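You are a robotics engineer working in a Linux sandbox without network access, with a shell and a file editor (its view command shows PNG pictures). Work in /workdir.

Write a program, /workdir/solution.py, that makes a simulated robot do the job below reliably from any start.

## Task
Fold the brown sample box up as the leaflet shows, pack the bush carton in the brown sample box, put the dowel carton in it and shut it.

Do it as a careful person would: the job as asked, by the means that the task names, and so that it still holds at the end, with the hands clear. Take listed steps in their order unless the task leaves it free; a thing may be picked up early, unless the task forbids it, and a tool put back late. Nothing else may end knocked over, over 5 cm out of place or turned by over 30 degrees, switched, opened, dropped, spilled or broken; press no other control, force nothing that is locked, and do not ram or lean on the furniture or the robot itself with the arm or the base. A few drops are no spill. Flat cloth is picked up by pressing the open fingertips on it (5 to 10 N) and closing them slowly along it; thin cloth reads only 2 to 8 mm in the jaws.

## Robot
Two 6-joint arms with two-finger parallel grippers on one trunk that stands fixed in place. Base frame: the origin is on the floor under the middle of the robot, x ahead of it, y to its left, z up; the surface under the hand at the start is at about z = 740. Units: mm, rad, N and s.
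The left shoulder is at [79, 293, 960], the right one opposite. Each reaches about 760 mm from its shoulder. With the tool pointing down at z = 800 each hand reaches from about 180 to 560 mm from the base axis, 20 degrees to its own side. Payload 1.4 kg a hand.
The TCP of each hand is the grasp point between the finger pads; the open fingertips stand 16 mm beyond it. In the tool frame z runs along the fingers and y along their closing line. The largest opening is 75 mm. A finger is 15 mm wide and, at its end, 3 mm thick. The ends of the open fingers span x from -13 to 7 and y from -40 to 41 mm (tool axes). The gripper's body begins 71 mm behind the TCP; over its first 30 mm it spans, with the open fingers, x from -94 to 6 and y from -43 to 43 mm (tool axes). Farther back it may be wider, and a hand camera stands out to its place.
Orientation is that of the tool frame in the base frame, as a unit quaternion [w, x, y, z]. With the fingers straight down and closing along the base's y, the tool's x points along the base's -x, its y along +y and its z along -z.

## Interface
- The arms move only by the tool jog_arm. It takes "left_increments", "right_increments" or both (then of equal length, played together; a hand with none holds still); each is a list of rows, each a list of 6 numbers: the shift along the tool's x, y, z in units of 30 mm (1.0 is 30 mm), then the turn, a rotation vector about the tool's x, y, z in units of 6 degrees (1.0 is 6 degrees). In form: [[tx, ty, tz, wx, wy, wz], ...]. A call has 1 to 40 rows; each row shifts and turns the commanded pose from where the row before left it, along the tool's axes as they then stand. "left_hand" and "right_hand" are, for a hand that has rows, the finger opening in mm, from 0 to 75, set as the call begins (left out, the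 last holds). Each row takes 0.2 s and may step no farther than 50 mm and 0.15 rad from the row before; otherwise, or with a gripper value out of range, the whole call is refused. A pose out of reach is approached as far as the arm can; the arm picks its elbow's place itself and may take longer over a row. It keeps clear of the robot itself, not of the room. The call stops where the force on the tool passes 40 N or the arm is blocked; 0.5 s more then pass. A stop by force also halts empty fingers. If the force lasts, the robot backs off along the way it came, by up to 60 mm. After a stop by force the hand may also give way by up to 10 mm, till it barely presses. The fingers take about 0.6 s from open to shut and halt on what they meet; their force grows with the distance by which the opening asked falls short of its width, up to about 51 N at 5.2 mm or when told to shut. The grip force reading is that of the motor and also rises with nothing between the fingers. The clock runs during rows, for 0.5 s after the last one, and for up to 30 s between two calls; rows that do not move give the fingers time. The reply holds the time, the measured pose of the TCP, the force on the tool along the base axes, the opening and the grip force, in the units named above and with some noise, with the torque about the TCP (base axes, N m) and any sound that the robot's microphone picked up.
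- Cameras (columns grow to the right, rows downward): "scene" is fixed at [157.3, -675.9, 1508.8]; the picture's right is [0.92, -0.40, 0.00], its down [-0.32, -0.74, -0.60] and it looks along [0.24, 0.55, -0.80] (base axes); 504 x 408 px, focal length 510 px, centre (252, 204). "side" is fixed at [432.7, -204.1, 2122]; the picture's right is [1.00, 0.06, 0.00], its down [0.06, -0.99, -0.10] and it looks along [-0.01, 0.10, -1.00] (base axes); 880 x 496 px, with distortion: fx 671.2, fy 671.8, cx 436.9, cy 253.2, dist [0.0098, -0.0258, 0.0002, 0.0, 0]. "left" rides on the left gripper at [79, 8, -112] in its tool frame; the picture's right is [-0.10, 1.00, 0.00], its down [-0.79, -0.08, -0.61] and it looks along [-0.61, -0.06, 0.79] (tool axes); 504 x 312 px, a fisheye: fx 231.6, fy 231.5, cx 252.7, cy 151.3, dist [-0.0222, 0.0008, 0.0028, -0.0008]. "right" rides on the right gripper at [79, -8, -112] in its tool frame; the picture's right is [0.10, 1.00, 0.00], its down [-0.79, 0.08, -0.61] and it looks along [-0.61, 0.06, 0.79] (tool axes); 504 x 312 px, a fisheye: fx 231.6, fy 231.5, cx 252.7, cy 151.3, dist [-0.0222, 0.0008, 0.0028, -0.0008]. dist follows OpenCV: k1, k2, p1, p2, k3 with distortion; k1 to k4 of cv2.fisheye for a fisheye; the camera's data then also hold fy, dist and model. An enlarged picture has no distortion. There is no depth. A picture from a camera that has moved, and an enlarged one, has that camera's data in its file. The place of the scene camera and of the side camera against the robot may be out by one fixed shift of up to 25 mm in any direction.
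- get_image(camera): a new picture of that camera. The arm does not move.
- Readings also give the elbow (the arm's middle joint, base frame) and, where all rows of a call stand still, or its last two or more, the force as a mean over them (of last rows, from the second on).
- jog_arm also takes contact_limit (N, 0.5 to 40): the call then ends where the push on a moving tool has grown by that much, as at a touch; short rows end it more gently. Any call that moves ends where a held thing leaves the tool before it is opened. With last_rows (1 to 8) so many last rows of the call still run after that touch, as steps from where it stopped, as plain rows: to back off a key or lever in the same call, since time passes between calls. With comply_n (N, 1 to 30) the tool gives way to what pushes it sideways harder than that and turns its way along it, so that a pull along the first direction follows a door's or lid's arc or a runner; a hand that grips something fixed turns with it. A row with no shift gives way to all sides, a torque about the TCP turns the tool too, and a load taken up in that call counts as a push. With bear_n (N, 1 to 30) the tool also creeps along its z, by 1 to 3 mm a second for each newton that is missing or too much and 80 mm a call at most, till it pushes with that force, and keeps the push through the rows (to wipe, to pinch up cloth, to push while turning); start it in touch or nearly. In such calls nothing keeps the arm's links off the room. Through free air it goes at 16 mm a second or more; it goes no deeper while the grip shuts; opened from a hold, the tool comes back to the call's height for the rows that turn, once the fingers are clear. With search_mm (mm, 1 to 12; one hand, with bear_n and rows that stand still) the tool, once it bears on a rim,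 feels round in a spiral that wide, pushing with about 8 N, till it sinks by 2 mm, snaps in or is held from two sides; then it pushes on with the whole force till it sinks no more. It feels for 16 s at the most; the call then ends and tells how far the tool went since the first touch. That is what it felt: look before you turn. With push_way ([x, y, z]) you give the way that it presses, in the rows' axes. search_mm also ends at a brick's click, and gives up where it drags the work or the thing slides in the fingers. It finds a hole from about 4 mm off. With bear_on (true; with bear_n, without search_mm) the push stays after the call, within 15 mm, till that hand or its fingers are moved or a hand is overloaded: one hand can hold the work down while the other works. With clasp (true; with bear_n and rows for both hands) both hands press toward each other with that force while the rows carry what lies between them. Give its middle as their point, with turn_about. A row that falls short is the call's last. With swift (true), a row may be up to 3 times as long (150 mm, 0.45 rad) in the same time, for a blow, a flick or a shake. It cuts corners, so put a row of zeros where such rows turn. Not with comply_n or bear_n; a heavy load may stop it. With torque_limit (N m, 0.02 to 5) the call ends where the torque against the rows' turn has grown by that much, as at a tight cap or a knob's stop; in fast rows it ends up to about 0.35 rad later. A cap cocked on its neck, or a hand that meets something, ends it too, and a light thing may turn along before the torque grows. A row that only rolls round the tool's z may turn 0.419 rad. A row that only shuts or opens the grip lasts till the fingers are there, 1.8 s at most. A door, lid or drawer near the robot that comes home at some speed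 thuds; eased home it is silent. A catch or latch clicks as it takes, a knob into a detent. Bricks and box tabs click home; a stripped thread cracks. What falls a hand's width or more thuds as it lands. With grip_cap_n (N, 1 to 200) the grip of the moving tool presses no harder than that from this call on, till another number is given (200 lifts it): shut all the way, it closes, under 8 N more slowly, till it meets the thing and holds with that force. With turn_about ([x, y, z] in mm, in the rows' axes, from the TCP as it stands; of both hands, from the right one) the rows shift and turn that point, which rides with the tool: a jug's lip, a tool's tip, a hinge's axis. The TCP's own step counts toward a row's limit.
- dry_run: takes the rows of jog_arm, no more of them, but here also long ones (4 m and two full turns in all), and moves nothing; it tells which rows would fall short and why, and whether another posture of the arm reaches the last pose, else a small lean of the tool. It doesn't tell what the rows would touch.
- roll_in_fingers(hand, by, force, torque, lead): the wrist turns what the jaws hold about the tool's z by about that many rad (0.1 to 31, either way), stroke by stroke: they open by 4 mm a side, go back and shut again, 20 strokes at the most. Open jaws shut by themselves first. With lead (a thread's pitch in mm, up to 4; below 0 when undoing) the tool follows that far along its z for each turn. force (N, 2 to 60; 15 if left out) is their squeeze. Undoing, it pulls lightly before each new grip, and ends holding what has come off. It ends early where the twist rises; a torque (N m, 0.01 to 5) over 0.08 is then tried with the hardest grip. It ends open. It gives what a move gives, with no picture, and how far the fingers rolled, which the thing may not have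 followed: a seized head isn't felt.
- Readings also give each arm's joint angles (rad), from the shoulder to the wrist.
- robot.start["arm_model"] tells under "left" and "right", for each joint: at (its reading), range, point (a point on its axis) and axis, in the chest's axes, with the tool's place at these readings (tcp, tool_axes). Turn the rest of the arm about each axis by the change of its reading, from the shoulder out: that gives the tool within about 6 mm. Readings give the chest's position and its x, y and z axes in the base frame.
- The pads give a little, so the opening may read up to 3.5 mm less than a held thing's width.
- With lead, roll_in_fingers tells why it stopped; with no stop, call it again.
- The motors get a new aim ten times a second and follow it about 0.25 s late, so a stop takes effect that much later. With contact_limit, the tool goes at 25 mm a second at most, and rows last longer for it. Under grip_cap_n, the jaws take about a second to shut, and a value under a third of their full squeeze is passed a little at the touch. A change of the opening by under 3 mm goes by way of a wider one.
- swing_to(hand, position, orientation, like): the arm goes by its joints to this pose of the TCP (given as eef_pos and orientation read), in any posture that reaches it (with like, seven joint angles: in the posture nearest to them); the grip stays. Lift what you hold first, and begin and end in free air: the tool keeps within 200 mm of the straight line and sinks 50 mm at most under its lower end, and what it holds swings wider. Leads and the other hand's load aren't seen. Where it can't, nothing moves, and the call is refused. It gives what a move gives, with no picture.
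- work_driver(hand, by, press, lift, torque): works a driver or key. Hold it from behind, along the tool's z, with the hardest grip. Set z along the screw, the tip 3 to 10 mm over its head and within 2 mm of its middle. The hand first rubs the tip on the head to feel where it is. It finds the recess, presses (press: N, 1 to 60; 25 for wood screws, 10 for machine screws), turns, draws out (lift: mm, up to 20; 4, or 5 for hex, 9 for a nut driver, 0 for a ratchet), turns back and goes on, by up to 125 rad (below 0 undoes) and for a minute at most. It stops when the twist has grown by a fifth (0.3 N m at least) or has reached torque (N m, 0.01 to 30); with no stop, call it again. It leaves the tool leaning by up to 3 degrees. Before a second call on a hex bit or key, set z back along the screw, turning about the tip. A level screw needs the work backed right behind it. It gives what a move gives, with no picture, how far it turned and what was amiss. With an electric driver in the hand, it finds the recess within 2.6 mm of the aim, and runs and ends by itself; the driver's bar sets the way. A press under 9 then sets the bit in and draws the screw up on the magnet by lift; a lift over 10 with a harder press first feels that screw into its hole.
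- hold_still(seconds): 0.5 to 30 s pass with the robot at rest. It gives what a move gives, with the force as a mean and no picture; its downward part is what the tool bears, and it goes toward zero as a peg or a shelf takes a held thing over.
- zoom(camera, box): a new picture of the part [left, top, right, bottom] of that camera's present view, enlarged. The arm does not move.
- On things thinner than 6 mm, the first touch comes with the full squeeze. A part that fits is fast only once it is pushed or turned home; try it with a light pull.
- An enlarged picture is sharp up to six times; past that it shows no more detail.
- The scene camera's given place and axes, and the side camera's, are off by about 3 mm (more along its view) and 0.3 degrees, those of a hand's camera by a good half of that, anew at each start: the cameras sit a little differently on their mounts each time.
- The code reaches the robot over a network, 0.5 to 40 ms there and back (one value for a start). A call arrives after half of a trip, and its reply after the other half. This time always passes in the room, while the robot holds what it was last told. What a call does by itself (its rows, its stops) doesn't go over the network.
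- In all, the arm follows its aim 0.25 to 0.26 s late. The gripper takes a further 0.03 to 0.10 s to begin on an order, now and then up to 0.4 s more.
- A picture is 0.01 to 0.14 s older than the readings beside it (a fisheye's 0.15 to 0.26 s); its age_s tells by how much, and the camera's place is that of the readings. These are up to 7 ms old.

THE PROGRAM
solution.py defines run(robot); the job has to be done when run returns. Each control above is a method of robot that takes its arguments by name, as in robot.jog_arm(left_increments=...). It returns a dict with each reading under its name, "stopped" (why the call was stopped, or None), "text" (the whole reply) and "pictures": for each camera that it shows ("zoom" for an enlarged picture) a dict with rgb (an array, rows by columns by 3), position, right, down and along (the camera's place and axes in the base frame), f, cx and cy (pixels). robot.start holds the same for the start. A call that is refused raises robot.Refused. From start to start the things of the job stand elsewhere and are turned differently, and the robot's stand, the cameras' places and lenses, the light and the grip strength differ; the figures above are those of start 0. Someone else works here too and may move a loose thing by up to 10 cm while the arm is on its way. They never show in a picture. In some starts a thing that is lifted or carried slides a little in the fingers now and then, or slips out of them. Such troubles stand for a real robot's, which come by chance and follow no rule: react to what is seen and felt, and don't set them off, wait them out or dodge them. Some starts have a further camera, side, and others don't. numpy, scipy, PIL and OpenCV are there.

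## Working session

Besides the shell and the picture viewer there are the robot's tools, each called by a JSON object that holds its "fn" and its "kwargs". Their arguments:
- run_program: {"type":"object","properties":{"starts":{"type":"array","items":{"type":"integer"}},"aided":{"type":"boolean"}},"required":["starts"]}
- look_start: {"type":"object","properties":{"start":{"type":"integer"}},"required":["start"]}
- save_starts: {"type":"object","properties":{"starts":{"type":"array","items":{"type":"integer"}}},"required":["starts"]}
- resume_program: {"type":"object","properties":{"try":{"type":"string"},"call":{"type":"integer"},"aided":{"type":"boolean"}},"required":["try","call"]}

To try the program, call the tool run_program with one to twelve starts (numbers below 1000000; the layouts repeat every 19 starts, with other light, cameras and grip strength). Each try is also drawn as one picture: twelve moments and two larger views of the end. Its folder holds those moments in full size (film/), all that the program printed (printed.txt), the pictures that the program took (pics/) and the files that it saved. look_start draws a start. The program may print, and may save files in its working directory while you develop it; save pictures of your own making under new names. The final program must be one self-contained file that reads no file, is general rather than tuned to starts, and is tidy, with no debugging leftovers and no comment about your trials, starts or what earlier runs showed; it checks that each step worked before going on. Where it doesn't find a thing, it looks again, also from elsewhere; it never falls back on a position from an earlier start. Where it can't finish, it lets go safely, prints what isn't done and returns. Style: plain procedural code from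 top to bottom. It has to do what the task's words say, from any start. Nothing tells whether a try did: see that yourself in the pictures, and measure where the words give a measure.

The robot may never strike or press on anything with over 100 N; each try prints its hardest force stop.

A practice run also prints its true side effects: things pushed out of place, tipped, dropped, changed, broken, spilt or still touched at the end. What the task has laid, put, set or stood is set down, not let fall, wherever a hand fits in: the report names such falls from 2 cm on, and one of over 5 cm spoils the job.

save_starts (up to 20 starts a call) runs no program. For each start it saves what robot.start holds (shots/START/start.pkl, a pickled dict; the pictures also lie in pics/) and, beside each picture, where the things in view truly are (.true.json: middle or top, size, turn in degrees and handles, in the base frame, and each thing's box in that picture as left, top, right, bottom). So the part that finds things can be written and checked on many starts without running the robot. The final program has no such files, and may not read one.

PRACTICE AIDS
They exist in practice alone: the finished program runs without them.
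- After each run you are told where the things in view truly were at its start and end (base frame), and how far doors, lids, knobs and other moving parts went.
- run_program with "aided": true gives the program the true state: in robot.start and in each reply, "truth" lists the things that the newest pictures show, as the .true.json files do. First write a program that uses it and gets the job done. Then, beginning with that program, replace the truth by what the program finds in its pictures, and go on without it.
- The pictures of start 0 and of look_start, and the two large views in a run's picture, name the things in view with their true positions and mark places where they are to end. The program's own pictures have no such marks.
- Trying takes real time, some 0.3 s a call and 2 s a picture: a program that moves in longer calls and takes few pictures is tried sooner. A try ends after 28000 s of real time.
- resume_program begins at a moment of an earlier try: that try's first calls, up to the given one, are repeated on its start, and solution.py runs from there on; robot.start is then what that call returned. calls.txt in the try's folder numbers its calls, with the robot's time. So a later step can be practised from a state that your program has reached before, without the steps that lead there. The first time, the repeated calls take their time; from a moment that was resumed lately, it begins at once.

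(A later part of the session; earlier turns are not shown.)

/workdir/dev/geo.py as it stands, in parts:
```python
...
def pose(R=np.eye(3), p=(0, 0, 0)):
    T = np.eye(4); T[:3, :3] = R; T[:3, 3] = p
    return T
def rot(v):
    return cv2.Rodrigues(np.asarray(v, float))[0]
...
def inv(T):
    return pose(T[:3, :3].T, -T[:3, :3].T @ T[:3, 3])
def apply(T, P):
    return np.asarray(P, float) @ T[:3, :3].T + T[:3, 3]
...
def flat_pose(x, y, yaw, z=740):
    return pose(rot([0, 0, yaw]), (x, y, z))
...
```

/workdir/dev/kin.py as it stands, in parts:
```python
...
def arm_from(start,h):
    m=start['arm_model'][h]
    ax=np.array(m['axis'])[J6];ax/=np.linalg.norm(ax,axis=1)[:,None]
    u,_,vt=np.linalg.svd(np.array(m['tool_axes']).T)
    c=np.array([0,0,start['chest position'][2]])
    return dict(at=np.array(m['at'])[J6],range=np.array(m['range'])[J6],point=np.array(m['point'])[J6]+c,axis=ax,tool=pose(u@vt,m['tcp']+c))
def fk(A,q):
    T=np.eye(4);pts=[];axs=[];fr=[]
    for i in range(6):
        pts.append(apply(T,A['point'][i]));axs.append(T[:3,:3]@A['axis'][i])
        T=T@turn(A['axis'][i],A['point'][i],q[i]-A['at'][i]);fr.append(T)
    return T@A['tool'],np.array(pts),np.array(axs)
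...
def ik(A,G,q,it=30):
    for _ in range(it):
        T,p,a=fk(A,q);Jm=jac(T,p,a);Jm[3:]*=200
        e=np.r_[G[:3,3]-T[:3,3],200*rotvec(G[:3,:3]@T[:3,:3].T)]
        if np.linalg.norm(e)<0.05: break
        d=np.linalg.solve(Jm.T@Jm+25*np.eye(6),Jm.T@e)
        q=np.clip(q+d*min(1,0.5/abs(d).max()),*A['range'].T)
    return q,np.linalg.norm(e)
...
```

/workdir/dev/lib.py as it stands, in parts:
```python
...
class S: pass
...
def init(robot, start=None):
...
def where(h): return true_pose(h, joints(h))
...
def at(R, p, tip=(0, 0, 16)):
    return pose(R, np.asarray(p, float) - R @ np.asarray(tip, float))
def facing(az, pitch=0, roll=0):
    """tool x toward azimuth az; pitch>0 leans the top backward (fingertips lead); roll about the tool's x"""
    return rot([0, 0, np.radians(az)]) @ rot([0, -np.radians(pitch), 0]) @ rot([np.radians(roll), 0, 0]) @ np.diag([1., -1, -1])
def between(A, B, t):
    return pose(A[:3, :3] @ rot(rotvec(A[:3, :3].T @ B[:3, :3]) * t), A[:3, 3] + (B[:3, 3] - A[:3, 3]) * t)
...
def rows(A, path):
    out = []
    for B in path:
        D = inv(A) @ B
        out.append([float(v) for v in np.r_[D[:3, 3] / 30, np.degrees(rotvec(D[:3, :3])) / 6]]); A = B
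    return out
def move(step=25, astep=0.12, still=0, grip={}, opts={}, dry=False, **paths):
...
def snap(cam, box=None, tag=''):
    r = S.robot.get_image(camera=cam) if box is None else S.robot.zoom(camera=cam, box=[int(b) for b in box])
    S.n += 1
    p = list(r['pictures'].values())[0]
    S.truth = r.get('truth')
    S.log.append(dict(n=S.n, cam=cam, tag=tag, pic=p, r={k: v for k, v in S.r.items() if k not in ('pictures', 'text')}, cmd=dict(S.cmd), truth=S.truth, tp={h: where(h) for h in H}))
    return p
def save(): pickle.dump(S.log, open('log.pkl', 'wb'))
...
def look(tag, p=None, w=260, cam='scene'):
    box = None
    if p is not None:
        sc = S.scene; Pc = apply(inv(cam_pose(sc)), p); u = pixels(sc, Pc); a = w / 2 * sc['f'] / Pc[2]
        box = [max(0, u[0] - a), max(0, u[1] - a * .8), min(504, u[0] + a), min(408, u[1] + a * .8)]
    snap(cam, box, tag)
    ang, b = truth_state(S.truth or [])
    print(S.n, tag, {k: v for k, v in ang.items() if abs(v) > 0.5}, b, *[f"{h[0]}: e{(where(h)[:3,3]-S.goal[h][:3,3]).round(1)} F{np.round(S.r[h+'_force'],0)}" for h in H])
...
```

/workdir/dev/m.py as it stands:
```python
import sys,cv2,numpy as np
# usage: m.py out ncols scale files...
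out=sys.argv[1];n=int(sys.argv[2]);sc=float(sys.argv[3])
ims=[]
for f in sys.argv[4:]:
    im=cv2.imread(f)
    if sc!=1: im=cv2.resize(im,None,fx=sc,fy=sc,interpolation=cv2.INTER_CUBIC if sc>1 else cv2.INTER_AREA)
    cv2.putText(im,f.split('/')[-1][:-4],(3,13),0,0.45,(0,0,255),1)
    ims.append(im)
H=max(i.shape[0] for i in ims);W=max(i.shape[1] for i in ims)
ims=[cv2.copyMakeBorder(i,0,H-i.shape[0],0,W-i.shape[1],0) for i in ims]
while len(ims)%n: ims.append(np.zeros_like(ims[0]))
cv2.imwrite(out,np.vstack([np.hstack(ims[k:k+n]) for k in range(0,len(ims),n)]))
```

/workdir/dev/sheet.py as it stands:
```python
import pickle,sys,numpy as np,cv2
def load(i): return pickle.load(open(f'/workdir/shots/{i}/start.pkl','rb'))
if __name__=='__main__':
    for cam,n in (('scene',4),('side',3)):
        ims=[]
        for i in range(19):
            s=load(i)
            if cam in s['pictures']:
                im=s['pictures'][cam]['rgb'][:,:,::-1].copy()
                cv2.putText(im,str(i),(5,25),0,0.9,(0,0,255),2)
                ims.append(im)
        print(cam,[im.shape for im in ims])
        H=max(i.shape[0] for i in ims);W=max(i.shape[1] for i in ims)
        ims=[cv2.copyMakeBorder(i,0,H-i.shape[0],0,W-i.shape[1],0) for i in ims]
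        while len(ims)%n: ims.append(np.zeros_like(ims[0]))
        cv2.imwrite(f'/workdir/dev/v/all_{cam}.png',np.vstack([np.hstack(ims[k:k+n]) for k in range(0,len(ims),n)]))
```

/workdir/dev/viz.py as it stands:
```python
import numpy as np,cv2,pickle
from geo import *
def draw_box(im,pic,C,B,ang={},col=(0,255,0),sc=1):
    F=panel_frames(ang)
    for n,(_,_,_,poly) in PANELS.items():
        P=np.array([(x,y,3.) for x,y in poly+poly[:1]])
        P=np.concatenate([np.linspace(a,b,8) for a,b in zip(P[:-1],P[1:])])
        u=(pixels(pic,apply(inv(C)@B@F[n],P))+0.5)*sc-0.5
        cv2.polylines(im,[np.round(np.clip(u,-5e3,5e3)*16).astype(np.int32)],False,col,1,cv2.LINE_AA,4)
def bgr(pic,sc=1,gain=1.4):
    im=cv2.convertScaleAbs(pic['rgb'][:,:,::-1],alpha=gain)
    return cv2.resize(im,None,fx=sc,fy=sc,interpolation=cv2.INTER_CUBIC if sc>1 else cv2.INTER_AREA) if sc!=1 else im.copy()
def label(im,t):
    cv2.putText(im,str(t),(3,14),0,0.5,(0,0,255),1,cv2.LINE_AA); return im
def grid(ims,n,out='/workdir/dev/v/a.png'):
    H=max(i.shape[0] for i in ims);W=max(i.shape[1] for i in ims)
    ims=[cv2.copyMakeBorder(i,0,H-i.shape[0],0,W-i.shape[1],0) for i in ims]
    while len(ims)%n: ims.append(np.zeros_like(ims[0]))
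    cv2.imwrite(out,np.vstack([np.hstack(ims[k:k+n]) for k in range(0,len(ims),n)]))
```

{"fn": "run_program", "kwargs": {"starts": [0]}}

```text
start 0: the program ran to its end; ended at 45 s after 27 calls; force stops 0; side effects: none; picture: runs/006_start0/film.png
truly, at the start (base frame, mm): brown sample box middle [389.0, -144.0, 741.0], turned -175.0 degrees; bush carton middle [468.0, 199.0, 748.0], turned 18.0 degrees; brown sample box inside top [389.0, -146.0, 743.0], turned -175.0 degrees; dowel carton middle [366.0, 298.0, 748.0], turned -1.0 degrees; brown sample box inner wall middle [376.0, 21.0, 741.0], turned to -0.0 degrees (shut 90.0, open 0.0); brown sample box wall top middle [378.0, -10.0, 741.0], turned to -0.0 degrees (shut 90.0, open 0.0); brown sample box right side middle [270.0, -154.0, 741.0], turned to -0.0 degrees (shut 90.0, open 0.0); brown sample box right front ear middle [262.0, -52.0, 741.0], turned to -0.0 degrees (shut 90.0, open 0.0); brown sample box front wall middle [381.0, -40.0, 741.0], turned to -0.0 degrees (shut 90.0, open 0.0); brown sample box right back ear middle [279.0, -256.0, 741.0], turned to 0.0 degrees (shut 90.0, open 0.0); brown sample box left front ear middle [499.0, -32.0, 741.0], turned to -0.0 degrees (shut 90.0, open 0.0); brown sample box back wall middle [398.0, -248.0, 741.0], turned to -0.0 degrees (shut 90.0, open 0.0); brown sample box left side middle [508.0, -135.0, 741.0], turned to -0.0 degrees (shut 90.0, open 0.0); brown sample box right lid wing middle [298.0, -359.0, 741.0], turned to 0.0 degrees (shut 90.0, open 0.0); brown sample box lid middle [406.0, -347.0, 741.0], turned to 0.0 degrees (shut 90.0, open 0.0); brown sample box left back ear middle [516.0, -237.0,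 741.0], turned to 0.0 degrees (shut 90.0, open 0.0)
truly, at the end (base frame, mm): brown sample box middle [389.0, -144.0, 741.0], turned -175.0 degrees; bush carton middle [468.0, 199.0, 748.0], turned 18.0 degrees; brown sample box inside top [389.0, -146.0, 743.0], turned -175.0 degrees; dowel carton middle [366.0, 298.0, 748.0], turned -1.0 degrees; brown sample box right lid wing middle [298.0, -359.0, 741.0], turned to 0.0 degrees (shut 90.0, open 0.0); brown sample box lid middle [406.0, -347.0, 741.0], turned to 0.0 degrees (shut 90.0, open 0.0); brown sample box right back ear middle [279.0, -256.0, 741.0], turned to 0.0 degrees (shut 90.0, open 0.0); brown sample box lid flap middle [414.0, -441.0, 741.0], turned to 0.0 degrees (shut 90.0, open 0.0); brown sample box back wall middle [398.0, -248.0, 741.0], turned to -0.0 degrees (shut 90.0, open 0.0); brown sample box left lid wing middle [514.0, -341.0, 741.0], turned to 0.0 degrees (shut 90.0, open 0.0); brown sample box right side middle [270.0, -154.0, 741.0], turned to -0.0 degrees (shut 90.0, open 0.0); brown sample box left back ear middle [516.0, -237.0, 741.0], turned to 0.0 degrees (shut 90.0, open 0.0); brown sample box inner wall middle [376.0, 21.0, 741.0], turned to -0.0 degrees (shut 90.0, open 0.0); brown sample box right front ear middle [262.0, -52.0, 741.0], turned to -0.0 degrees (shut 90.0, open 0.0); brown sample box wall top middle [378.0, -10.0, 741.0], turned to -0.0 degrees (shut 90.0, open 0.0); brown sample box left side middle [508.0, -135.0, 741.0], turned to -0.0 degrees (shut 90.0, open 0.0)
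truly, parts that move: brown sample box inner wall turns from 90 (shut) to 0 (open) degrees: -0 at the start, -0 to -0 on the way, -0 at the end; brown sample box wall top turns from 90 (shut) to 0 (open) degrees: -0 at the start, -0 to -0 on the way, -0 at the end; brown sample box right side turns from 90 (shut) to 0 (open) degrees: -0 at the start, -0 to -0 on the way, -0 at the end; brown sample box right front ear turns from 90 (shut) to 0 (open) degrees: -0 at the start, -0 to -0 on the way, -0 at the end; brown sample box front wall turns from 90 (shut) to 0 (open) degrees: -0 at the start, -0 to -0 on the way, -0 at the end; brown sample box right back ear turns from 90 (shut) to 0 (open) degrees: 0 at the start, 0 to 0 on the way, 0 at the end; brown sample box left front ear turns from 90 (shut) to 0 (open) degrees: -0 at the start, -0 to -0 on the way, -0 at the end; brown sample box back wall turns from 90 (shut) to 0 (open) degrees: -0 at the start, -0 to -0 on the way, -0 at the end
211 0.13 [ 1.466  0.825 -1.2    0.003  0.003  0.006]
149 0.08 [ 1.893  0.475  0.735 -0.011  0.007  0.012]
214 0.16 [ 1.778  0.474  0.455 -0.002  0.007 -0.008]
179 0.16 [-0.497 -1.961  1.377 -0.002 -0.003  0.005]
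151 0.16 [-1.136  1.62   2.105 -0.008  0.003  0.006]
226 0.11 [-2.04   0.579  1.317 -0.005  0.005 -0.001]
167 0.11 [-1.882  0.879 -0.036  0.001 -0.006  0.003]
165 0.13 [ 0.536  0.3   -0.81  -0.002 -0.001  0.001]
160 0.12 [ 0.618  0.524 -0.209  0.004 -0.005  0.003]
right cal rms 1.49 [ 0.26 -1.08 -0.41  4.09  1.85 -1.1  13.57  3.71 -4.7  -0.    0.1   0.01  0.53  0.33  0.01 -0.89 -0.53 -0.94 -0.14 -0.01  0.02]
skip 0 0
198 0.12 [-0.738 -0.219 -1.978  0.006  0.009  0.002]
skip -40 -60
skip 0 60
skip 0 -60
skip -60 0
220 0.16 [ 0.557 -0.888 -1.122 -0.004  0.005 -0.001]
240 0.14 [-0.084 -1.452 -0.656 -0.008 -0.     0.   ]
skip 0 -30
left cal rms 1.3 [  0.03  -0.61   0.68   0.82   1.28   5.58   1.4    2.21 -10.98  -0.    -0.06   0.03   0.27   0.01  -0.01  -2.15   0.46   0.84  -0.07  -0.05  -0.  ]
```

```bash
cd /workdir; cat > solution.py <<'E'
import sys; sys.path.insert(0,'/workdir/dev')
from lib import *
def run(robot):
    init(robot)
    S.cal=pickle.load(open('/workdir/dev/cal_0.pkl','rb'));S.goal={h:where(h) for h in H}
    B=flat_pose(*np.load('/workdir/dev/true_poses.npy')[0])
    def P(R,p,tip=(0,0,16)): return B@at(R,p,tip)
    RL=facing(-55,-35)
    RR=facing(180,0)
    # right: yaw limit -> tool x toward the box needs j6 ~ 180; use the y face instead
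    RR=facing(90,0,0)
    move(right=P(RR,(150,0,120)),grip={'right':75})
    move(left=P(RL,(-50,-50,60)),grip={'left':0})
    for z in (12,8,6,4,2,0,-2,-4,-8):
        move(left=P(RL,(-50,-50,z)),step=8,still=2)
        print(z,(inv(B)@where('left')@[0,0,16,1])[:3].round(1),S.r['left_mean force'])
    tip=(0,37.5,16)
    print(RR@[0,1,0])
    for z in (12,6,4,2,0,-2):
        move(right=P(RR,(156,0,z),tip),step=15,still=2)
        print(z,(inv(B)@where('right')@[*tip,1])[:3].round(1),S.r['right_mean force'])
    c=apply(B,[120,0,20])
    look('down',c)
    for x in (150,147,144,141):
        move(right=P(RR,(x,0,-1),tip),step=3,still=2)
        print(x,(inv(B)@where('right')@[*tip,1])[:3].round(1),S.r['right_mean force'])
    look('push',c)
    def arc(a,r=49): 
        a=np.radians(a);return P(RR,(91.5+r*np.cos(a),0,55*np.sin(a)-1),tip)
    for a in (5,10,20,30,45):
        move(right=arc(a),step=3,still=2)
        print(a,(inv(B)@where('right')@[*tip,1])[:3].round(1),S.r['right_mean force'])
        look(f'a{a}',c)
    move(right=P(RR,(160,0,40),tip),step=5,still=2)
    look('rel',c)
    snap('right')
    save()
E
cat > dev/show.py <<'E'
import sys,glob
from viz import *
run=sorted(glob.glob('/workdir/runs/*'))[-1] if sys.argv[1]=='-' else glob.glob(f'/workdir/runs/{sys.argv[1]}*')[0]
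L=pickle.load(open(run+'/log.pkl','rb'))
n=int(sys.argv[2]);sc=float(sys.argv[3])
if len(sys.argv)>4: L=eval('L['+sys.argv[4]+']')
def g(p): return 170/max(np.percentile(p['rgb'],90),60)
grid([label(bgr(e['pic'],sc,g(e['pic'])),f"{e['n']} {e['tag']}") for e in L],n)
E
```

```text
(no output)
```

{"fn": "run_program", "kwargs": {"starts": [0], "aided": true}}

```text
start 0: the program crashed; ended at 28 s after 20 calls; force stops 0; side effects: sample box is still touched; picture: runs/007_start0/film.png
truly, at the start (base frame, mm): brown sample box middle [389.0, -144.0, 741.0], turned -175.0 degrees; bush carton middle [468.0, 199.0, 748.0], turned 18.0 degrees; brown sample box inside top [389.0, -146.0, 743.0], turned -175.0 degrees; dowel carton middle [366.0, 298.0, 748.0], turned -1.0 degrees; brown sample box inner wall middle [376.0, 21.0, 741.0], turned to -0.0 degrees (shut 90.0, open 0.0); brown sample box wall top middle [378.0, -10.0, 741.0], turned to -0.0 degrees (shut 90.0, open 0.0); brown sample box right side middle [270.0, -154.0, 741.0], turned to -0.0 degrees (shut 90.0, open 0.0); brown sample box right front ear middle [262.0, -52.0, 741.0], turned to -0.0 degrees (shut 90.0, open 0.0); brown sample box front wall middle [381.0, -40.0, 741.0], turned to -0.0 degrees (shut 90.0, open 0.0); brown sample box right back ear middle [279.0, -256.0, 741.0], turned to 0.0 degrees (shut 90.0, open 0.0); brown sample box left front ear middle [499.0, -32.0, 741.0], turned to -0.0 degrees (shut 90.0, open 0.0); brown sample box back wall middle [398.0, -248.0, 741.0], turned to -0.0 degrees (shut 90.0, open 0.0); brown sample box left side middle [508.0, -135.0, 741.0], turned to -0.0 degrees (shut 90.0, open 0.0); brown sample box right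 lid wing middle [298.0, -359.0, 741.0], turned to 0.0 degrees (shut 90.0, open 0.0); brown sample box lid middle [406.0, -347.0, 741.0], turned to 0.0 degrees (shut 90.0, open 0.0); brown sample box left back ear middle [516.0, -237.0, 741.0], turned to 0.0 degrees (shut 90.0, open 0.0)
truly, at the end (base frame, mm): brown sample box middle [390.0, -145.0, 741.0], turned -175.0 degrees; bush carton middle [468.0, 199.0, 748.0], turned 18.0 degrees; brown sample box inside top [390.0, -147.0, 743.0], turned -175.0 degrees; dowel carton middle [366.0, 298.0, 748.0], turned -1.0 degrees; brown sample box right side middle [271.0, -155.0, 741.0], turned to 0.0 degrees (shut 90.0, open 0.0); brown sample box front wall middle [382.0, -41.0, 741.0], turned to 0.0 degrees (shut 90.0, open 0.0); brown sample box left front ear middle [501.0, -34.0, 742.0], turned to 0.0 degrees (shut 90.0, open 0.0); brown sample box left side middle [509.0, -136.0, 741.0], turned to 0.0 degrees (shut 90.0, open 0.0); brown sample box wall top middle [379.0, -11.0, 742.0], turned to -0.0 degrees (shut 90.0, open 0.0); brown sample box right back ear middle [280.0, -257.0, 741.0], turned to 0.0 degrees (shut 90.0, open 0.0); brown sample box right front ear middle [263.0, -52.0, 742.0], turned to 0.0 degrees (shut 90.0, open 0.0); brown sample box inner wall middle [377.0, 20.0, 742.0], turned to -0.0 degrees (shut 90.0, open 0.0); brown sample box back wall middle [398.0, -249.0, 741.0], turned to 0.0 degrees (shut 90.0, open 0.0); brown sample box left back ear middle [517.0, -238.0, 741.0], turned to 0.0 degrees (shut 90.0, open 0.0); brown sample box right lid wing middle [299.0, -360.0, 741.0], turned to 0.0 degrees (shut 90.0, open 0.0); brown sample box lid middle [406.0, -348.0, 742.0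], turned to -0.0 degrees (shut 90.0, open 0.0)
truly, parts that move: brown sample box inner wall turns from 90 (shut) to 0 (open) degrees: -0 at the start, -0 to -0 on the way, -0 at the end; brown sample box wall top turns from 90 (shut) to 0 (open) degrees: -0 at the start, -0 to -0 on the way, -0 at the end; brown sample box right side turns from 90 (shut) to 0 (open) degrees: -0 at the start, -0 to -0 on the way, 0 at the end; brown sample box right front ear turns from 90 (shut) to 0 (open) degrees: -0 at the start, -0 to -0 on the way, 0 at the end; brown sample box front wall turns from 90 (shut) to 0 (open) degrees: -0 at the start, -0 to -0 on the way, 0 at the end; brown sample box right back ear turns from 90 (shut) to 0 (open) degrees: 0 at the start, 0 to 0 on the way, 0 at the end; brown sample box left front ear turns from 90 (shut) to 0 (open) degrees: -0 at the start, -0 to -0 on the way, 0 at the end; brown sample box back wall turns from 90 (shut) to 0 (open) degrees: -0 at the start, -0 to -0 on the way, 0 at the end
12 [-51.8 -49.9  16.5] [1.18, -1.16, 1.2]
8 [-52.2 -49.2  12.7] [-0.01, -0.06, 1.94]
6 [-51.1 -49.7   9.7] [-1.0, 1.5, 1.05]
4 [-51.4 -50.4   7. ] [-0.25, 0.08, 1.03]
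2 [-51.3 -49.9   5.2] [-0.79, 0.38, 1.07]
0 [-51.6 -49.8   4.4] [-1.21, 1.42, 1.41]
-2 [-52.4 -48.8   4.4] [0.68, -0.39, 1.67]
-4 [-52.8 -48.3   4.6] [0.18, 0.17, 1.32]
-8 [-53.5 -46.6   4.2] [-2.44, 2.3, 3.92]
[ 1. -0.  0.]
12 [156.3   1.1  12.5] [-1.69, -1.1, 0.78]
6 [155.3   0.3   7.3] [-0.21, 0.31, 0.99]
4 [154.5  -0.5   5.7] [-0.37, 0.05, 1.15]
2 [154.3  -0.8   4.3] [0.05, -0.23, 3.22]
0 [154.2  -0.6   4.2] [-0.69, 0.58, 4.12]
-2 [154.2  -0.6   3.9] [-1.83, -0.99, 6.23]
18 down {} [390.0, -145.0, 741.0, -175.0, 0] l: e[ 3.6 -3.  12.1] F[-1.  2.  3.] r: e[1.7 0.7 6.2] F[-2. -1.  6.]
150 [153.7   0.2   4.6] [-3.92, -0.37, 6.08]
   [20] ['right hand out of reach, approached as far as the arm can: row 1 (row 1: the arm would meet the other arm; short by 3.0 mm and 0.0 rad)']
Traceback (most recent call last):
  File "solution.py", line 26, in run
    print(x,(inv(B)@where('right')@[*tip,1])[:3].round(1),S.r['right_mean force'])
                                                          ~~~^^^^^^^^^^^^^^^^^^^^
KeyError: 'right_mean force'
```

```bash
cd /workdir; python3 dev/m.py dev/v/a.png 2 1.6 runs/007_start0/pics/*zoom.png runs/007_start0/film/11*.png
```

```text
(no output)
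```

View /workdir/dev/v/a.png

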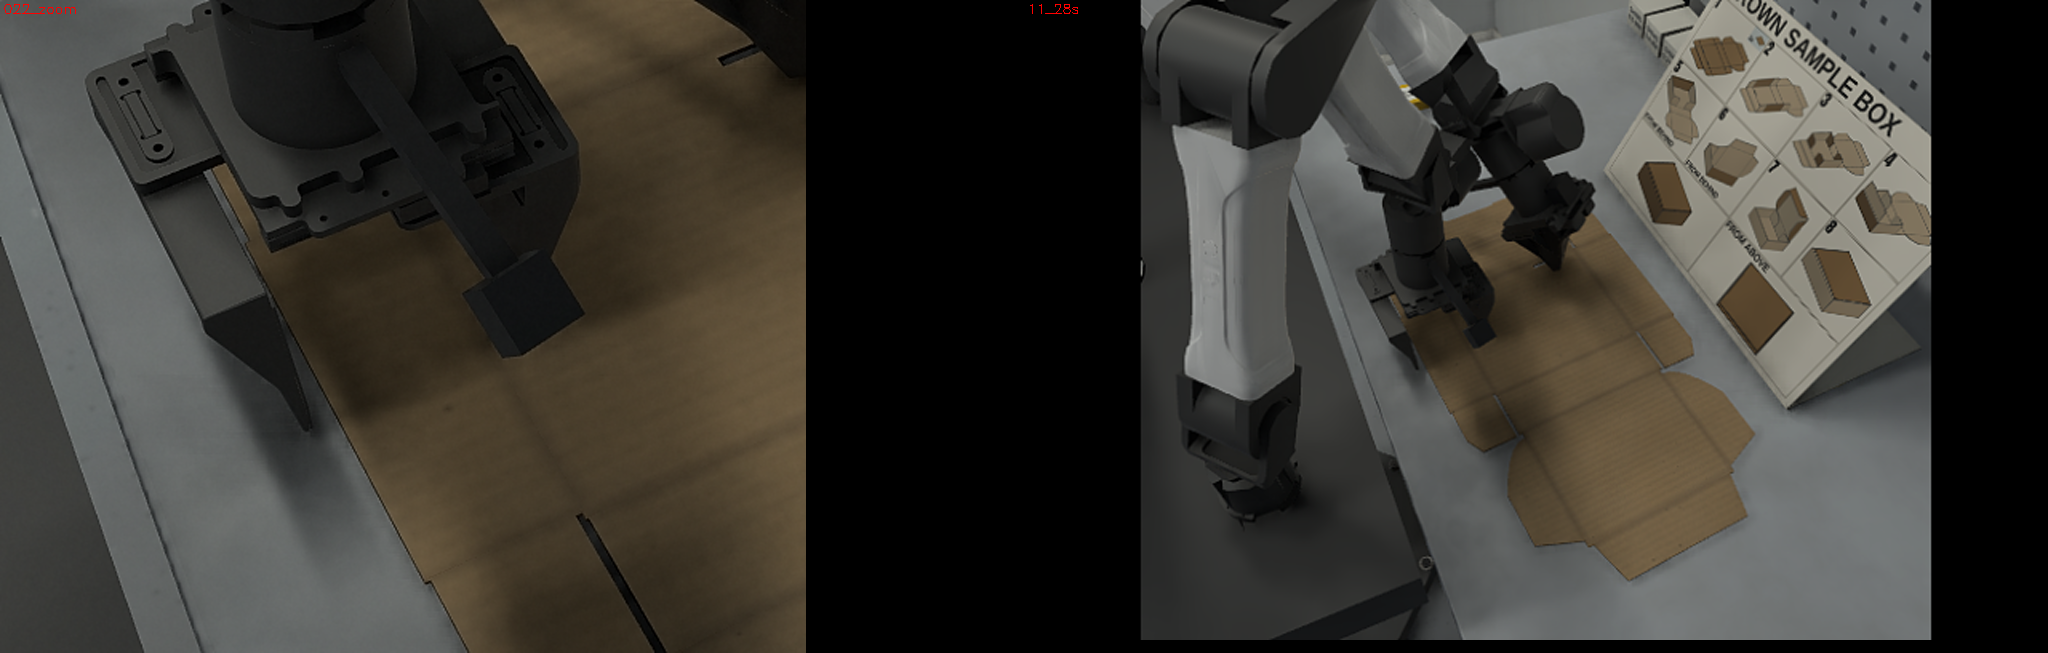

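```bash
cd /workdir; cat > solution.py <<'E'
import sys; sys.path.insert(0,'/workdir/dev')
from lib import *
def run(robot):
  try:
    init(robot)
    S.cal=pickle.load(open('/workdir/dev/cal_0.pkl','rb'));S.goal={h:where(h) for h in H}
    B=flat_pose(*np.load('/workdir/dev/true_poses.npy')[0])
    def P(R,p,tip=(0,0,16)): return B@at(R,p,tip)
    def rep(t,h,tip=(0,0,16)): print(t,(inv(B)@where(h)@[*tip,1])[:3].round(1),S.r.get(h+'_mean force'))
    RL=facing(-65,-40)
    RR=facing(90,0,-20)
    print(RR)
    tip=(0,37.5,16);y=45
    move(right=P(RR,(156,y,100),tip),grip={'right':75})
    move(left=P(RL,(-50,-60,60)),grip={'left':0})
    move(left=P(RL,(-50,-60,5)),step=10)
    move(left=P(RL,(-50,-60,-25)),step=5,still=2);rep('hold','left')
    for z in (12,4,2,0,-2):
        move(right=P(RR,(154,y,z),tip),step=15,still=2);rep(z,'right',tip)
    c=apply(B,[120,y,20])
    for x in (147,144,141,138):
        move(right=P(RR,(x,y,-1),tip),step=3,still=2);rep(x,'right',tip)
    look('push',c,180)
    def arc(a,r=47): 
        a=np.radians(a);return P(RR,(91.5+r*np.cos(a),y,55*np.sin(a)-1),tip)
    for a in (5,10,20,30,45):
        move(right=arc(a),step=3,still=2);rep(a,'right',tip)
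        look(f'a{a}',c,180)
    move(right=P(RR,(160,y,40),tip),step=5,still=2)
    look('rel',c)
    snap('right')
  finally: save()
E
```

```text
(no output)
```

{"fn": "run_program", "kwargs": {"starts": [0], "aided": true}}

```text
start 0: the program ran to its end; ended at 33 s after 27 calls; force stops 0; side effects: sample box front is still touched; picture: runs/008_start0/film.png
truly, at the start (base frame, mm): brown sample box middle [389.0, -144.0, 741.0], turned -175.0 degrees; bush carton middle [468.0, 199.0, 748.0], turned 18.0 degrees; brown sample box inside top [389.0, -146.0, 743.0], turned -175.0 degrees; dowel carton middle [366.0, 298.0, 748.0], turned -1.0 degrees; brown sample box inner wall middle [376.0, 21.0, 741.0], turned to -0.0 degrees (shut 90.0, open 0.0); brown sample box wall top middle [378.0, -10.0, 741.0], turned to -0.0 degrees (shut 90.0, open 0.0); brown sample box right side middle [270.0, -154.0, 741.0], turned to -0.0 degrees (shut 90.0, open 0.0); brown sample box right front ear middle [262.0, -52.0, 741.0], turned to -0.0 degrees (shut 90.0, open 0.0); brown sample box front wall middle [381.0, -40.0, 741.0], turned to -0.0 degrees (shut 90.0, open 0.0); brown sample box right back ear middle [279.0, -256.0, 741.0], turned to 0.0 degrees (shut 90.0, open 0.0); brown sample box left front ear middle [499.0, -32.0, 741.0], turned to -0.0 degrees (shut 90.0, open 0.0); brown sample box back wall middle [398.0, -248.0, 741.0], turned to -0.0 degrees (shut 90.0, open 0.0); brown sample box left side middle [508.0, -135.0, 741.0], turned to -0.0 degrees (shut 90.0, open 0.0); brown sample box right lid wing middle [298.0, -359.0, 741.0], turned to 0.0 degrees (shut 90.0, open 0.0); brown sample box lid middle [406.0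, -347.0, 741.0], turned to 0.0 degrees (shut 90.0, open 0.0); brown sample box left back ear middle [516.0, -237.0, 741.0], turned to 0.0 degrees (shut 90.0, open 0.0)
truly, at the end (base frame, mm): brown sample box middle [392.0, -145.0, 741.0], turned -175.0 degrees; bush carton middle [468.0, 199.0, 748.0], turned 18.0 degrees; brown sample box inside top [392.0, -147.0, 743.0], turned -175.0 degrees; dowel carton middle [366.0, 298.0, 748.0], turned -1.0 degrees; brown sample box front wall middle [382.0, -41.0, 741.0], turned to -0.0 degrees (shut 90.0, open 0.0); brown sample box wall top middle [379.0, -11.0, 741.0], turned to 0.0 degrees (shut 90.0, open 0.0); brown sample box inner wall middle [377.0, 20.0, 742.0], turned to -0.0 degrees (shut 90.0, open 0.0); brown sample box right side middle [273.0, -156.0, 742.0], turned to 0.1 degrees (shut 90.0, open 0.0); brown sample box right back ear middle [282.0, -258.0, 742.0], turned to 0.1 degrees (shut 90.0, open 0.0); brown sample box left front ear middle [501.0, -32.0, 742.0], turned to 0.0 degrees (shut 90.0, open 0.0); brown sample box back wall middle [401.0, -249.0, 741.0], turned to 0.0 degrees (shut 90.0, open 0.0); brown sample box right front ear middle [264.0, -54.0, 742.0], turned to 0.0 degrees (shut 90.0, open 0.0); brown sample box left side middle [510.0, -134.0, 742.0], turned to 0.0 degrees (shut 90.0, open 0.0); brown sample box right lid wing middle [303.0, -361.0, 742.0], turned to 0.0 degrees (shut 90.0, open 0.0); brown sample box lid middle [410.0, -348.0, 741.0], turned to -0.0 degrees (shut 90.0, open 0.0); brown sample box left back ear middle [520.0, -237.0, 742.0], turned to 0.0 degrees (shut 90.0, open 0.0)
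truly, parts that move: brown sample box inner wall turns from 90 (shut) to 0 (open) degrees: -0 at the start, -0 to -0 on the way, -0 at the end; brown sample box wall top turns from 90 (shut) to 0 (open) degrees: -0 at the start, -0 to -0 on the way, 0 at the end; brown sample box right side turns from 90 (shut) to 0 (open) degrees: -0 at the start, -0 to 0.1 on the way, 0.1 at the end; brown sample box right front ear turns from 90 (shut) to 0 (open) degrees: -0 at the start, -0 to -0 on the way, 0 at the end; brown sample box front wall turns from 90 (shut) to 0 (open) degrees: -0 at the start, -0 to -0 on the way, -0 at the end; brown sample box right back ear turns from 90 (shut) to 0 (open) degrees: 0 at the start, 0 to 0.1 on the way, 0.1 at the end; brown sample box left front ear turns from 90 (shut) to 0 (open) degrees: -0 at the start, -0 to -0 on the way, 0 at the end; brown sample box back wall turns from 90 (shut) to 0 (open) degrees: -0 at the start, -0 to 0.2 on the way, 0 at the end
[[ 0.          0.93969262  0.34202014]
 [ 1.         -0.         -0.        ]
 [ 0.          0.34202014 -0.93969262]]
   [2] ['left hand out of reach, approached as far as the arm can: row 10 (row 10: the arm would meet the other arm; short by 3.0 mm and 0.017 rad)']
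hold [ -31.9 -110.5    1.7] [-0.98, 1.4, 2.31]
12 [153.3  42.5  28.8] [-1.96, 0.27, 14.85]
4 [153.2  42.7  27.7] [-2.75, 0.92, 19.53]
2 [153.   42.4  27.8] [-2.6, 1.72, 20.76]
0 [152.9  42.3  28. ] [-1.77, 1.04, 21.97]
-2 [152.9  42.3  27.7] [-2.25, 1.74, 24.04]
147 [151.7  42.3  29.7] [-2.31, 3.14, 21.22]
144 [151.3  42.4  30.5] [-2.66, 3.19, 21.2]
141 [150.6  42.7  31.1] [-3.55, 3.06, 20.48]
138 [150.1  42.8  32. ] [-3.45, 2.74, 20.51]
14 push {} [389.0, -144.0, 741.0, -175.0, 0] l: e[-22.4  46.8  27.7] F[-0.  1.  1.] r: e[-12.2   1.   30.6] F[-2.  3. 19.]
5 [150.3  42.8  32.3] [-1.43, 3.91, 17.37]
16 a5 {} [389.0, -144.0, 741.0, -175.0, 0] l: e[-22.4  46.8  27.7] F[-0.  1.  2.] r: e[-12.1   1.   26. ] F[-2.  4. 18.]
10 [150.   42.7  32.9] [-0.56, 3.76, 12.86]
18 a10 {} [389.0, -145.0, 741.0, -175.0, 0] l: e[-22.4  46.8  27.7] F[-0.  1.  2.] r: e[-12.3   1.1  21.9] F[-1.  4. 14.]
20 [149.8  43.2  34.1] [-1.69, 3.07, 7.36]
20 a20 {} [389.0, -145.0, 741.0, -175.0, 0] l: e[-22.4  46.8  27.7] F[-0.  0.  2.] r: e[-14.2   0.4  13.7] F[-1.  2.  8.]
30 [148.2  44.4  35.4] [-3.42, -0.59, 3.09]
22 a30 {} [391.0, -145.0, 741.0, -175.0, 0] l: e[-22.1  46.5  27.8] F[-0.  1.  2.] r: e[-15.9  -1.1   6.2] F[-3. -1.  3.]
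45 [126.4  43.8  36.4] [-0.2, 0.13, -1.01]
24 a45 {} [392.0, -145.0, 741.0, -175.0, 0] l: e[-22.1  46.5  27.8] F[-0.  1.  2.] r: e[-1.7  0.9 -1.9] F[-0.  0. -0.]
26 rel {} [392.0, -145.0, 741.0, -175.0, 0] l: e[-22.1  46.5  27.8] F[-1. -1.  2.] r: e[-0.8 -1.4 -1.5] F[-0. -1. -1.]
```

```bash
cd /workdir; cat > solution.py <<'E'
import sys; sys.path.insert(0,'/workdir/dev')
from lib import *
import re
def run(robot):
    init(robot)
    rng=np.random.default_rng(0)
    move(left=pose(facing(150,-15),(330,190,830)),right=pose(facing(-150,-15),(330,-190,830)),grip={'left':0,'right':0},still=2)
    out=[]
    def rnd(h,p):
        s=1 if h=='left' else -1
        az=np.radians(s*rng.uniform(60,170));t=np.radians(rng.uniform(0,55))
        return pose(rot(np.array([-np.sin(az),np.cos(az),0])*t)@facing(s*135+rng.uniform(-110,110)),p)
    while len(out)<260:
        c=np.array([rng.uniform(280,400),rng.uniform(-40,40),rng.uniform(770,830)])
        d=np.array([rng.uniform(-.8,.8),1,rng.uniform(-.2,.2)]);d/=np.linalg.norm(d)
        G={h:rnd(h,c+s*d*140) for h,s in (('left',1),('right',-1))}
        P={};Q={};ok=True
        for h,s in (('left',1),('right',-1)):
            P[h]=[between(S.cmd[h],G[h],k/5) for k in range(1,6)]+[pose(G[h][:3,:3],c+s*d*(140-4*k)) for k in range(1,36)]
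            q=S.q[h];Q[h]=[]
            for T in P[h]:
                q,e=ik(S.arm[h],T,q);Q[h].append(q)
                if e>.5: ok=False;break
            if not ok: break
        if not ok: continue
        t=robot.dry_run(**{h+'_increments':rows(S.cmd[h],P[h]) for h in H})['text']
        out.append((P,Q,t))
        if len(out)<6: print(t)
    pickle.dump(out,open('dry.pkl','wb'))
E
```

```text
(no output)
```

{"fn": "run_program", "kwargs": {"starts": [0]}}

```text
start 0: the program ran to its end; ended at 22 s after 261 calls; force stops 0; side effects: none; picture: runs/009_start0/film.png
truly, at the start (base frame, mm): brown sample box middle [389.0, -144.0, 741.0], turned -175.0 degrees; bush carton middle [468.0, 199.0, 748.0], turned 18.0 degrees; brown sample box inside top [389.0, -146.0, 743.0], turned -175.0 degrees; dowel carton middle [366.0, 298.0, 748.0], turned -1.0 degrees; brown sample box inner wall middle [376.0, 21.0, 741.0], turned to -0.0 degrees (shut 90.0, open 0.0); brown sample box wall top middle [378.0, -10.0, 741.0], turned to -0.0 degrees (shut 90.0, open 0.0); brown sample box right side middle [270.0, -154.0, 741.0], turned to -0.0 degrees (shut 90.0, open 0.0); brown sample box right front ear middle [262.0, -52.0, 741.0], turned to -0.0 degrees (shut 90.0, open 0.0); brown sample box front wall middle [381.0, -40.0, 741.0], turned to -0.0 degrees (shut 90.0, open 0.0); brown sample box right back ear middle [279.0, -256.0, 741.0], turned to 0.0 degrees (shut 90.0, open 0.0); brown sample box left front ear middle [499.0, -32.0, 741.0], turned to -0.0 degrees (shut 90.0, open 0.0); brown sample box back wall middle [398.0, -248.0, 741.0], turned to -0.0 degrees (shut 90.0, open 0.0); brown sample box left side middle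 [508.0, -135.0, 741.0], turned to -0.0 degrees (shut 90.0, open 0.0); brown sample box right lid wing middle [298.0, -359.0, 741.0], turned to 0.0 degrees (shut 90.0, open 0.0); brown sample box lid middle [406.0, -347.0, 741.0], turned to 0.0 degrees (shut 90.0, open 0.0); brown sample box left back ear middle [516.0, -237.0, 741.0], turned to 0.0 degrees (shut 90.0, open 0.0)
truly, at the end (base frame, mm): brown sample box middle [389.0, -144.0, 741.0], turned -175.0 degrees; bush carton middle [468.0, 199.0, 748.0], turned 18.0 degrees; brown sample box inside top [389.0, -146.0, 743.0], turned -175.0 degrees; dowel carton middle [366.0, 298.0, 748.0], turned -1.0 degrees; brown sample box right side middle [270.0, -154.0, 741.0], turned to -0.0 degrees (shut 90.0, open 0.0); brown sample box right back ear middle [279.0, -256.0, 741.0], turned to 0.0 degrees (shut 90.0, open 0.0); brown sample box back wall middle [398.0, -248.0, 741.0], turned to -0.0 degrees (shut 90.0, open 0.0); brown sample box right front ear middle [262.0, -52.0, 741.0], turned to -0.0 degrees (shut 90.0, open 0.0); brown sample box front wall middle [381.0, -40.0, 741.0], turned to -0.0 degrees (shut 90.0, open 0.0); brown sample box right lid wing middle [298.0, -359.0, 741.0], turned to 0.0 degrees (shut 90.0, open 0.0); brown sample box lid middle [406.0, -347.0, 741.0], turned to 0.0 degrees (shut 90.0, open 0.0); brown sample box inner wall middle [376.0, 21.0, 741.0], turned to -0.0 degrees (shut 90.0, open 0.0); brown sample box left side middle [508.0, -135.0, 741.0], turned to -0.0 degrees (shut 90.0, open 0.0); brown sample box left back ear middle [516.0, -237.0, 741.0], turned to 0.0 degrees (shut 90.0, open 0.0); brown sample box wall top middle [378.0, -10.0, 741.0], turned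 to -0.0 degrees (shut 90.0, open 0.0); brown sample box left lid wing middle [514.0, -341.0, 741.0], turned to 0.0 degrees (shut 90.0, open 0.0)
truly, parts that move: brown sample box inner wall turns from 90 (shut) to 0 (open) degrees: -0 at the start, -0 to -0 on the way, -0 at the end; brown sample box wall top turns from 90 (shut) to 0 (open) degrees: -0 at the start, -0 to -0 on the way, -0 at the end; brown sample box right side turns from 90 (shut) to 0 (open) degrees: -0 at the start, -0 to -0 on the way, -0 at the end; brown sample box right front ear turns from 90 (shut) to 0 (open) degrees: -0 at the start, -0 to -0 on the way, -0 at the end; brown sample box front wall turns from 90 (shut) to 0 (open) degrees: -0 at the start, -0 to -0 on the way, -0 at the end; brown sample box right back ear turns from 90 (shut) to 0 (open) degrees: 0 at the start, 0 to 0 on the way, 0 at the end; brown sample box left front ear turns from 90 (shut) to 0 (open) degrees: -0 at the start, -0 to -0 on the way, -0 at the end; brown sample box back wall turns from 90 (shut) to 0 (open) degrees: -0 at the start, -0 to -0 on the way, -0 at the end
left hand would fall short: row 4, 5, 6, 7, 8, 9, 10, 11, 12, 13, 14, 15, 16, 17, 18, 19, 20, 21, 22, 23, 24, 25, 26, 27, 28, 29, 30, 31, 32, 33, 34, 35, 36, 37, 38, 39, 40 (row 4: the arm would meet the robot's body; short by 18.0 mm and 0.105 rad; another posture of the arm reaches the last pose)
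left hand would fall short: row 29 (row 29: the arm would meet the other arm; short by 3.0 mm and 0.0 rad; another posture of the arm reaches the last pose)
left hand would fall short: row 36 (row 36: the arm would meet the other arm; short by 3.0 mm and 0.0 rad; another posture of the arm reaches the last pose)
every row is in reach
every row is in reach
```

```bash
cd /workdir/dev; cat > coll.py <<'E'
import pickle,re,collections
from kin import *
from sheet import load
np.set_printoptions(suppress=True,linewidth=220)
D=pickle.load(open('../runs/009_start0/dry.pkl','rb'));st=load(0);A={h:arm_from(st,h) for h in ('left','right')}
cnt=collections.Counter();S=[];body=[]
for P,Q,t in D:
    m=re.findall(r'(left|right) hand would fall short: [^(]*\(row (\d+): ([^;]*); short by ([\d.]+)',t)
    if not m: cnt['ok']+=1;S.append((Q['left'][-1],Q['right'][-1],0));continue
    h,r,why,sh=min(m,key=lambda a:int(a[1]));r=int(r);cnt[(why,r>5)]+=1
    if 'other arm' in why and r>6: S.append((Q['left'][r-1],Q['right'][r-1],1))
    elif 'body' in why: body.append((h,Q[h][r-1]))
print(cnt)
def parts(h,q):
    T,p,a=fk(A[h],q)
    L=lambda *v:apply(T,v)
    return dict(fore=(p[2],p[3]),wrist=(p[3],p[4]),motor=(L(-44.7,0,-170),L(-44.7,0,-90)),finger=(L(0,0,-60),L(0,0,16)),fb=(L(-85,0,-70),L(0,0,-70)),cam=(L(-44,0,-125),L(79,0,-112)))
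def sd(a,b):
    s=np.linspace(0,1,25)[:,None]
    return np.linalg.norm((a[0]+s*(a[1]-a[0]))[:,None]-(b[0]+s*(b[1]-b[0]))[None],axis=2).min()
R=[]
for ql,qr,hit in S:
    a,b=parts('left',ql),parts('right',qr)
    d={(i,j):sd(a[i],b[j]) for i in a for j in b}
    R.append((hit,d))
pickle.dump((S,R,body),open('coll.pkl','wb'))
for hit,d in [r for r in R if r[0]][:45]:
    k=sorted(d,key=d.get);print([(i,j,int(d[i,j])) for i,j in k[:4]])
mn=collections.defaultdict(lambda:1e9)
for hit,d in R:
    for k,v in d.items(): mn[tuple(sorted(k))]=min(mn[tuple(sorted(k))],v)
print({k:int(v) for k,v in mn.items()})
E
python3 coll.py
```

```text
Counter({'ok': 185, ("the arm would meet the robot's body", False): 36, ('the arm would meet the other arm', True): 36, ("the arm would meet the robot's body", True): 3})
[('fb', 'fb', 16), ('fb', 'finger', 18), ('motor', 'cam', 36), ('cam', 'cam', 38)]
[('finger', 'finger', 26), ('cam', 'cam', 31), ('motor', 'cam', 52), ('fb', 'fb', 54)]
[('fb', 'fb', 69), ('fb', 'finger', 70), ('fb', 'motor', 81), ('wrist', 'wrist', 104)]
[('fb', 'fb', 50), ('fb', 'finger', 55), ('fb', 'motor', 59), ('fb', 'cam', 76)]
[('fb', 'fb', 55), ('finger', 'fb', 55), ('cam', 'fb', 62), ('cam', 'wrist', 84)]
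[('fb', 'motor', 95), ('fb', 'fb', 98), ('fb', 'cam', 99), ('wrist', 'wrist', 104)]
[('finger', 'finger', 63), ('fb', 'fb', 81), ('fb', 'motor', 84), ('fb', 'finger', 87)]
[('cam', 'fb', 29), ('fb', 'fb', 43), ('finger', 'fb', 51), ('motor', 'fb', 62)]
[('fb', 'fb', 64), ('fb', 'motor', 100), ('motor', 'fb', 102), ('wrist', 'wrist', 102)]
[('fb', 'fb', 41), ('motor', 'fb', 65), ('fb', 'motor', 75), ('cam', 'fb', 84)]
[('fb', 'fb', 43), ('motor', 'fb', 66), ('fb', 'motor', 68), ('fb', 'cam', 73)]
[('finger', 'finger', 4), ('fb', 'cam', 33), ('fb', 'fb', 38), ('fb', 'finger', 43)]
[('fb', 'fb', 31), ('fb', 'motor', 44), ('motor', 'fb', 64), ('fb', 'cam', 68)]
[('finger', 'finger', 34), ('fb', 'fb', 46), ('fb', 'motor', 49), ('motor', 'fb', 54)]
[('motor', 'fb', 49), ('fb', 'fb', 52), ('finger', 'finger', 55), ('cam', 'fb', 58)]
[('finger', 'finger', 0), ('cam', 'fb', 10), ('fb', 'fb', 32), ('cam', 'motor', 35)]
[('finger', 'finger', 4), ('finger', 'fb', 48), ('fb', 'fb', 48), ('fb', 'finger', 58)]
[('finger', 'finger', 24), ('motor', 'cam', 34), ('cam', 'cam', 38), ('fb', 'cam', 42)]
[('cam', 'wrist', 40), ('cam', 'motor', 58), ('cam', 'cam', 61), ('finger', 'fb', 79)]
[('cam', 'motor', 45), ('cam', 'cam', 46), ('cam', 'wrist', 52), ('cam', 'fb', 61)]
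[('wrist', 'fb', 69), ('fb', 'fb', 71), ('motor', 'fb', 86), ('cam', 'fb', 86)]
[('fb', 'motor', 81), ('fb', 'fb', 83), ('fb', 'cam', 88), ('wrist', 'wrist', 91)]
[('finger', 'finger', 13), ('fb', 'finger', 63), ('finger', 'fb', 69), ('fb', 'fb', 71)]
[('fb', 'cam', 38), ('fb', 'fb', 65), ('fb', 'finger', 71), ('finger', 'finger', 73)]
[('motor', 'cam', 25), ('cam', 'cam', 28), ('fb', 'cam', 39), ('fb', 'fb', 48)]
[('cam', 'cam', 8), ('finger', 'finger', 11), ('fb', 'finger', 41), ('finger', 'fb', 42)]
[('fb', 'motor', 38), ('finger', 'finger', 39), ('fb', 'fb', 44), ('fb', 'cam', 45)]
[('fb', 'cam', 35), ('fb', 'fb', 35), ('finger', 'finger', 36), ('fb', 'finger', 38)]
[('fb', 'fb', 61), ('fb', 'motor', 78), ('fb', 'finger', 87), ('finger', 'finger', 88)]
[('cam', 'cam', 85), ('finger', 'finger', 85), ('wrist', 'wrist', 86), ('motor', 'wrist', 91)]
[('finger', 'finger', 39), ('fb', 'cam', 42), ('fb', 'fb', 62), ('fb', 'finger', 65)]
[('finger', 'finger', 24), ('fb', 'fb', 60), ('finger', 'fb', 60), ('cam', 'cam', 66)]
[('wrist', 'wrist', 89), ('cam', 'fb', 92), ('fb', 'fb', 104), ('motor', 'fb', 107)]
[('finger', 'finger', 6), ('fb', 'finger', 58), ('finger', 'fb', 59), ('fb', 'fb', 62)]
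[('finger', 'finger', 29), ('cam', 'fb', 29), ('fb', 'fb', 41), ('finger', 'fb', 48)]
[('cam', 'cam', 37), ('finger', 'finger', 69), ('wrist', 'wrist', 80), ('finger', 'fb', 80)]
{('fore', 'fore'): 7, ('fore', 'wrist'): 6, ('fore', 'motor'): 67, ('finger', 'fore'): 179, ('fb', 'fore'): 101, ('cam', 'fore'): 106, ('wrist', 'wrist'): 1, ('motor', 'wrist'): 12, ('finger', 'wrist'): 113, ('fb', 'wrist'): 69, ('cam', 'wrist'): 40, ('motor', 'motor'): 0, ('finger', 'motor'): 40, ('fb', 'motor'): 6, ('cam', 'motor'): 1, ('finger', 'finger'): 0, ('fb', 'finger'): 10, ('cam', 'finger'): 60, ('fb', 'fb'): 1, ('cam', 'fb'): 9, ('cam', 'cam'): 1}
```

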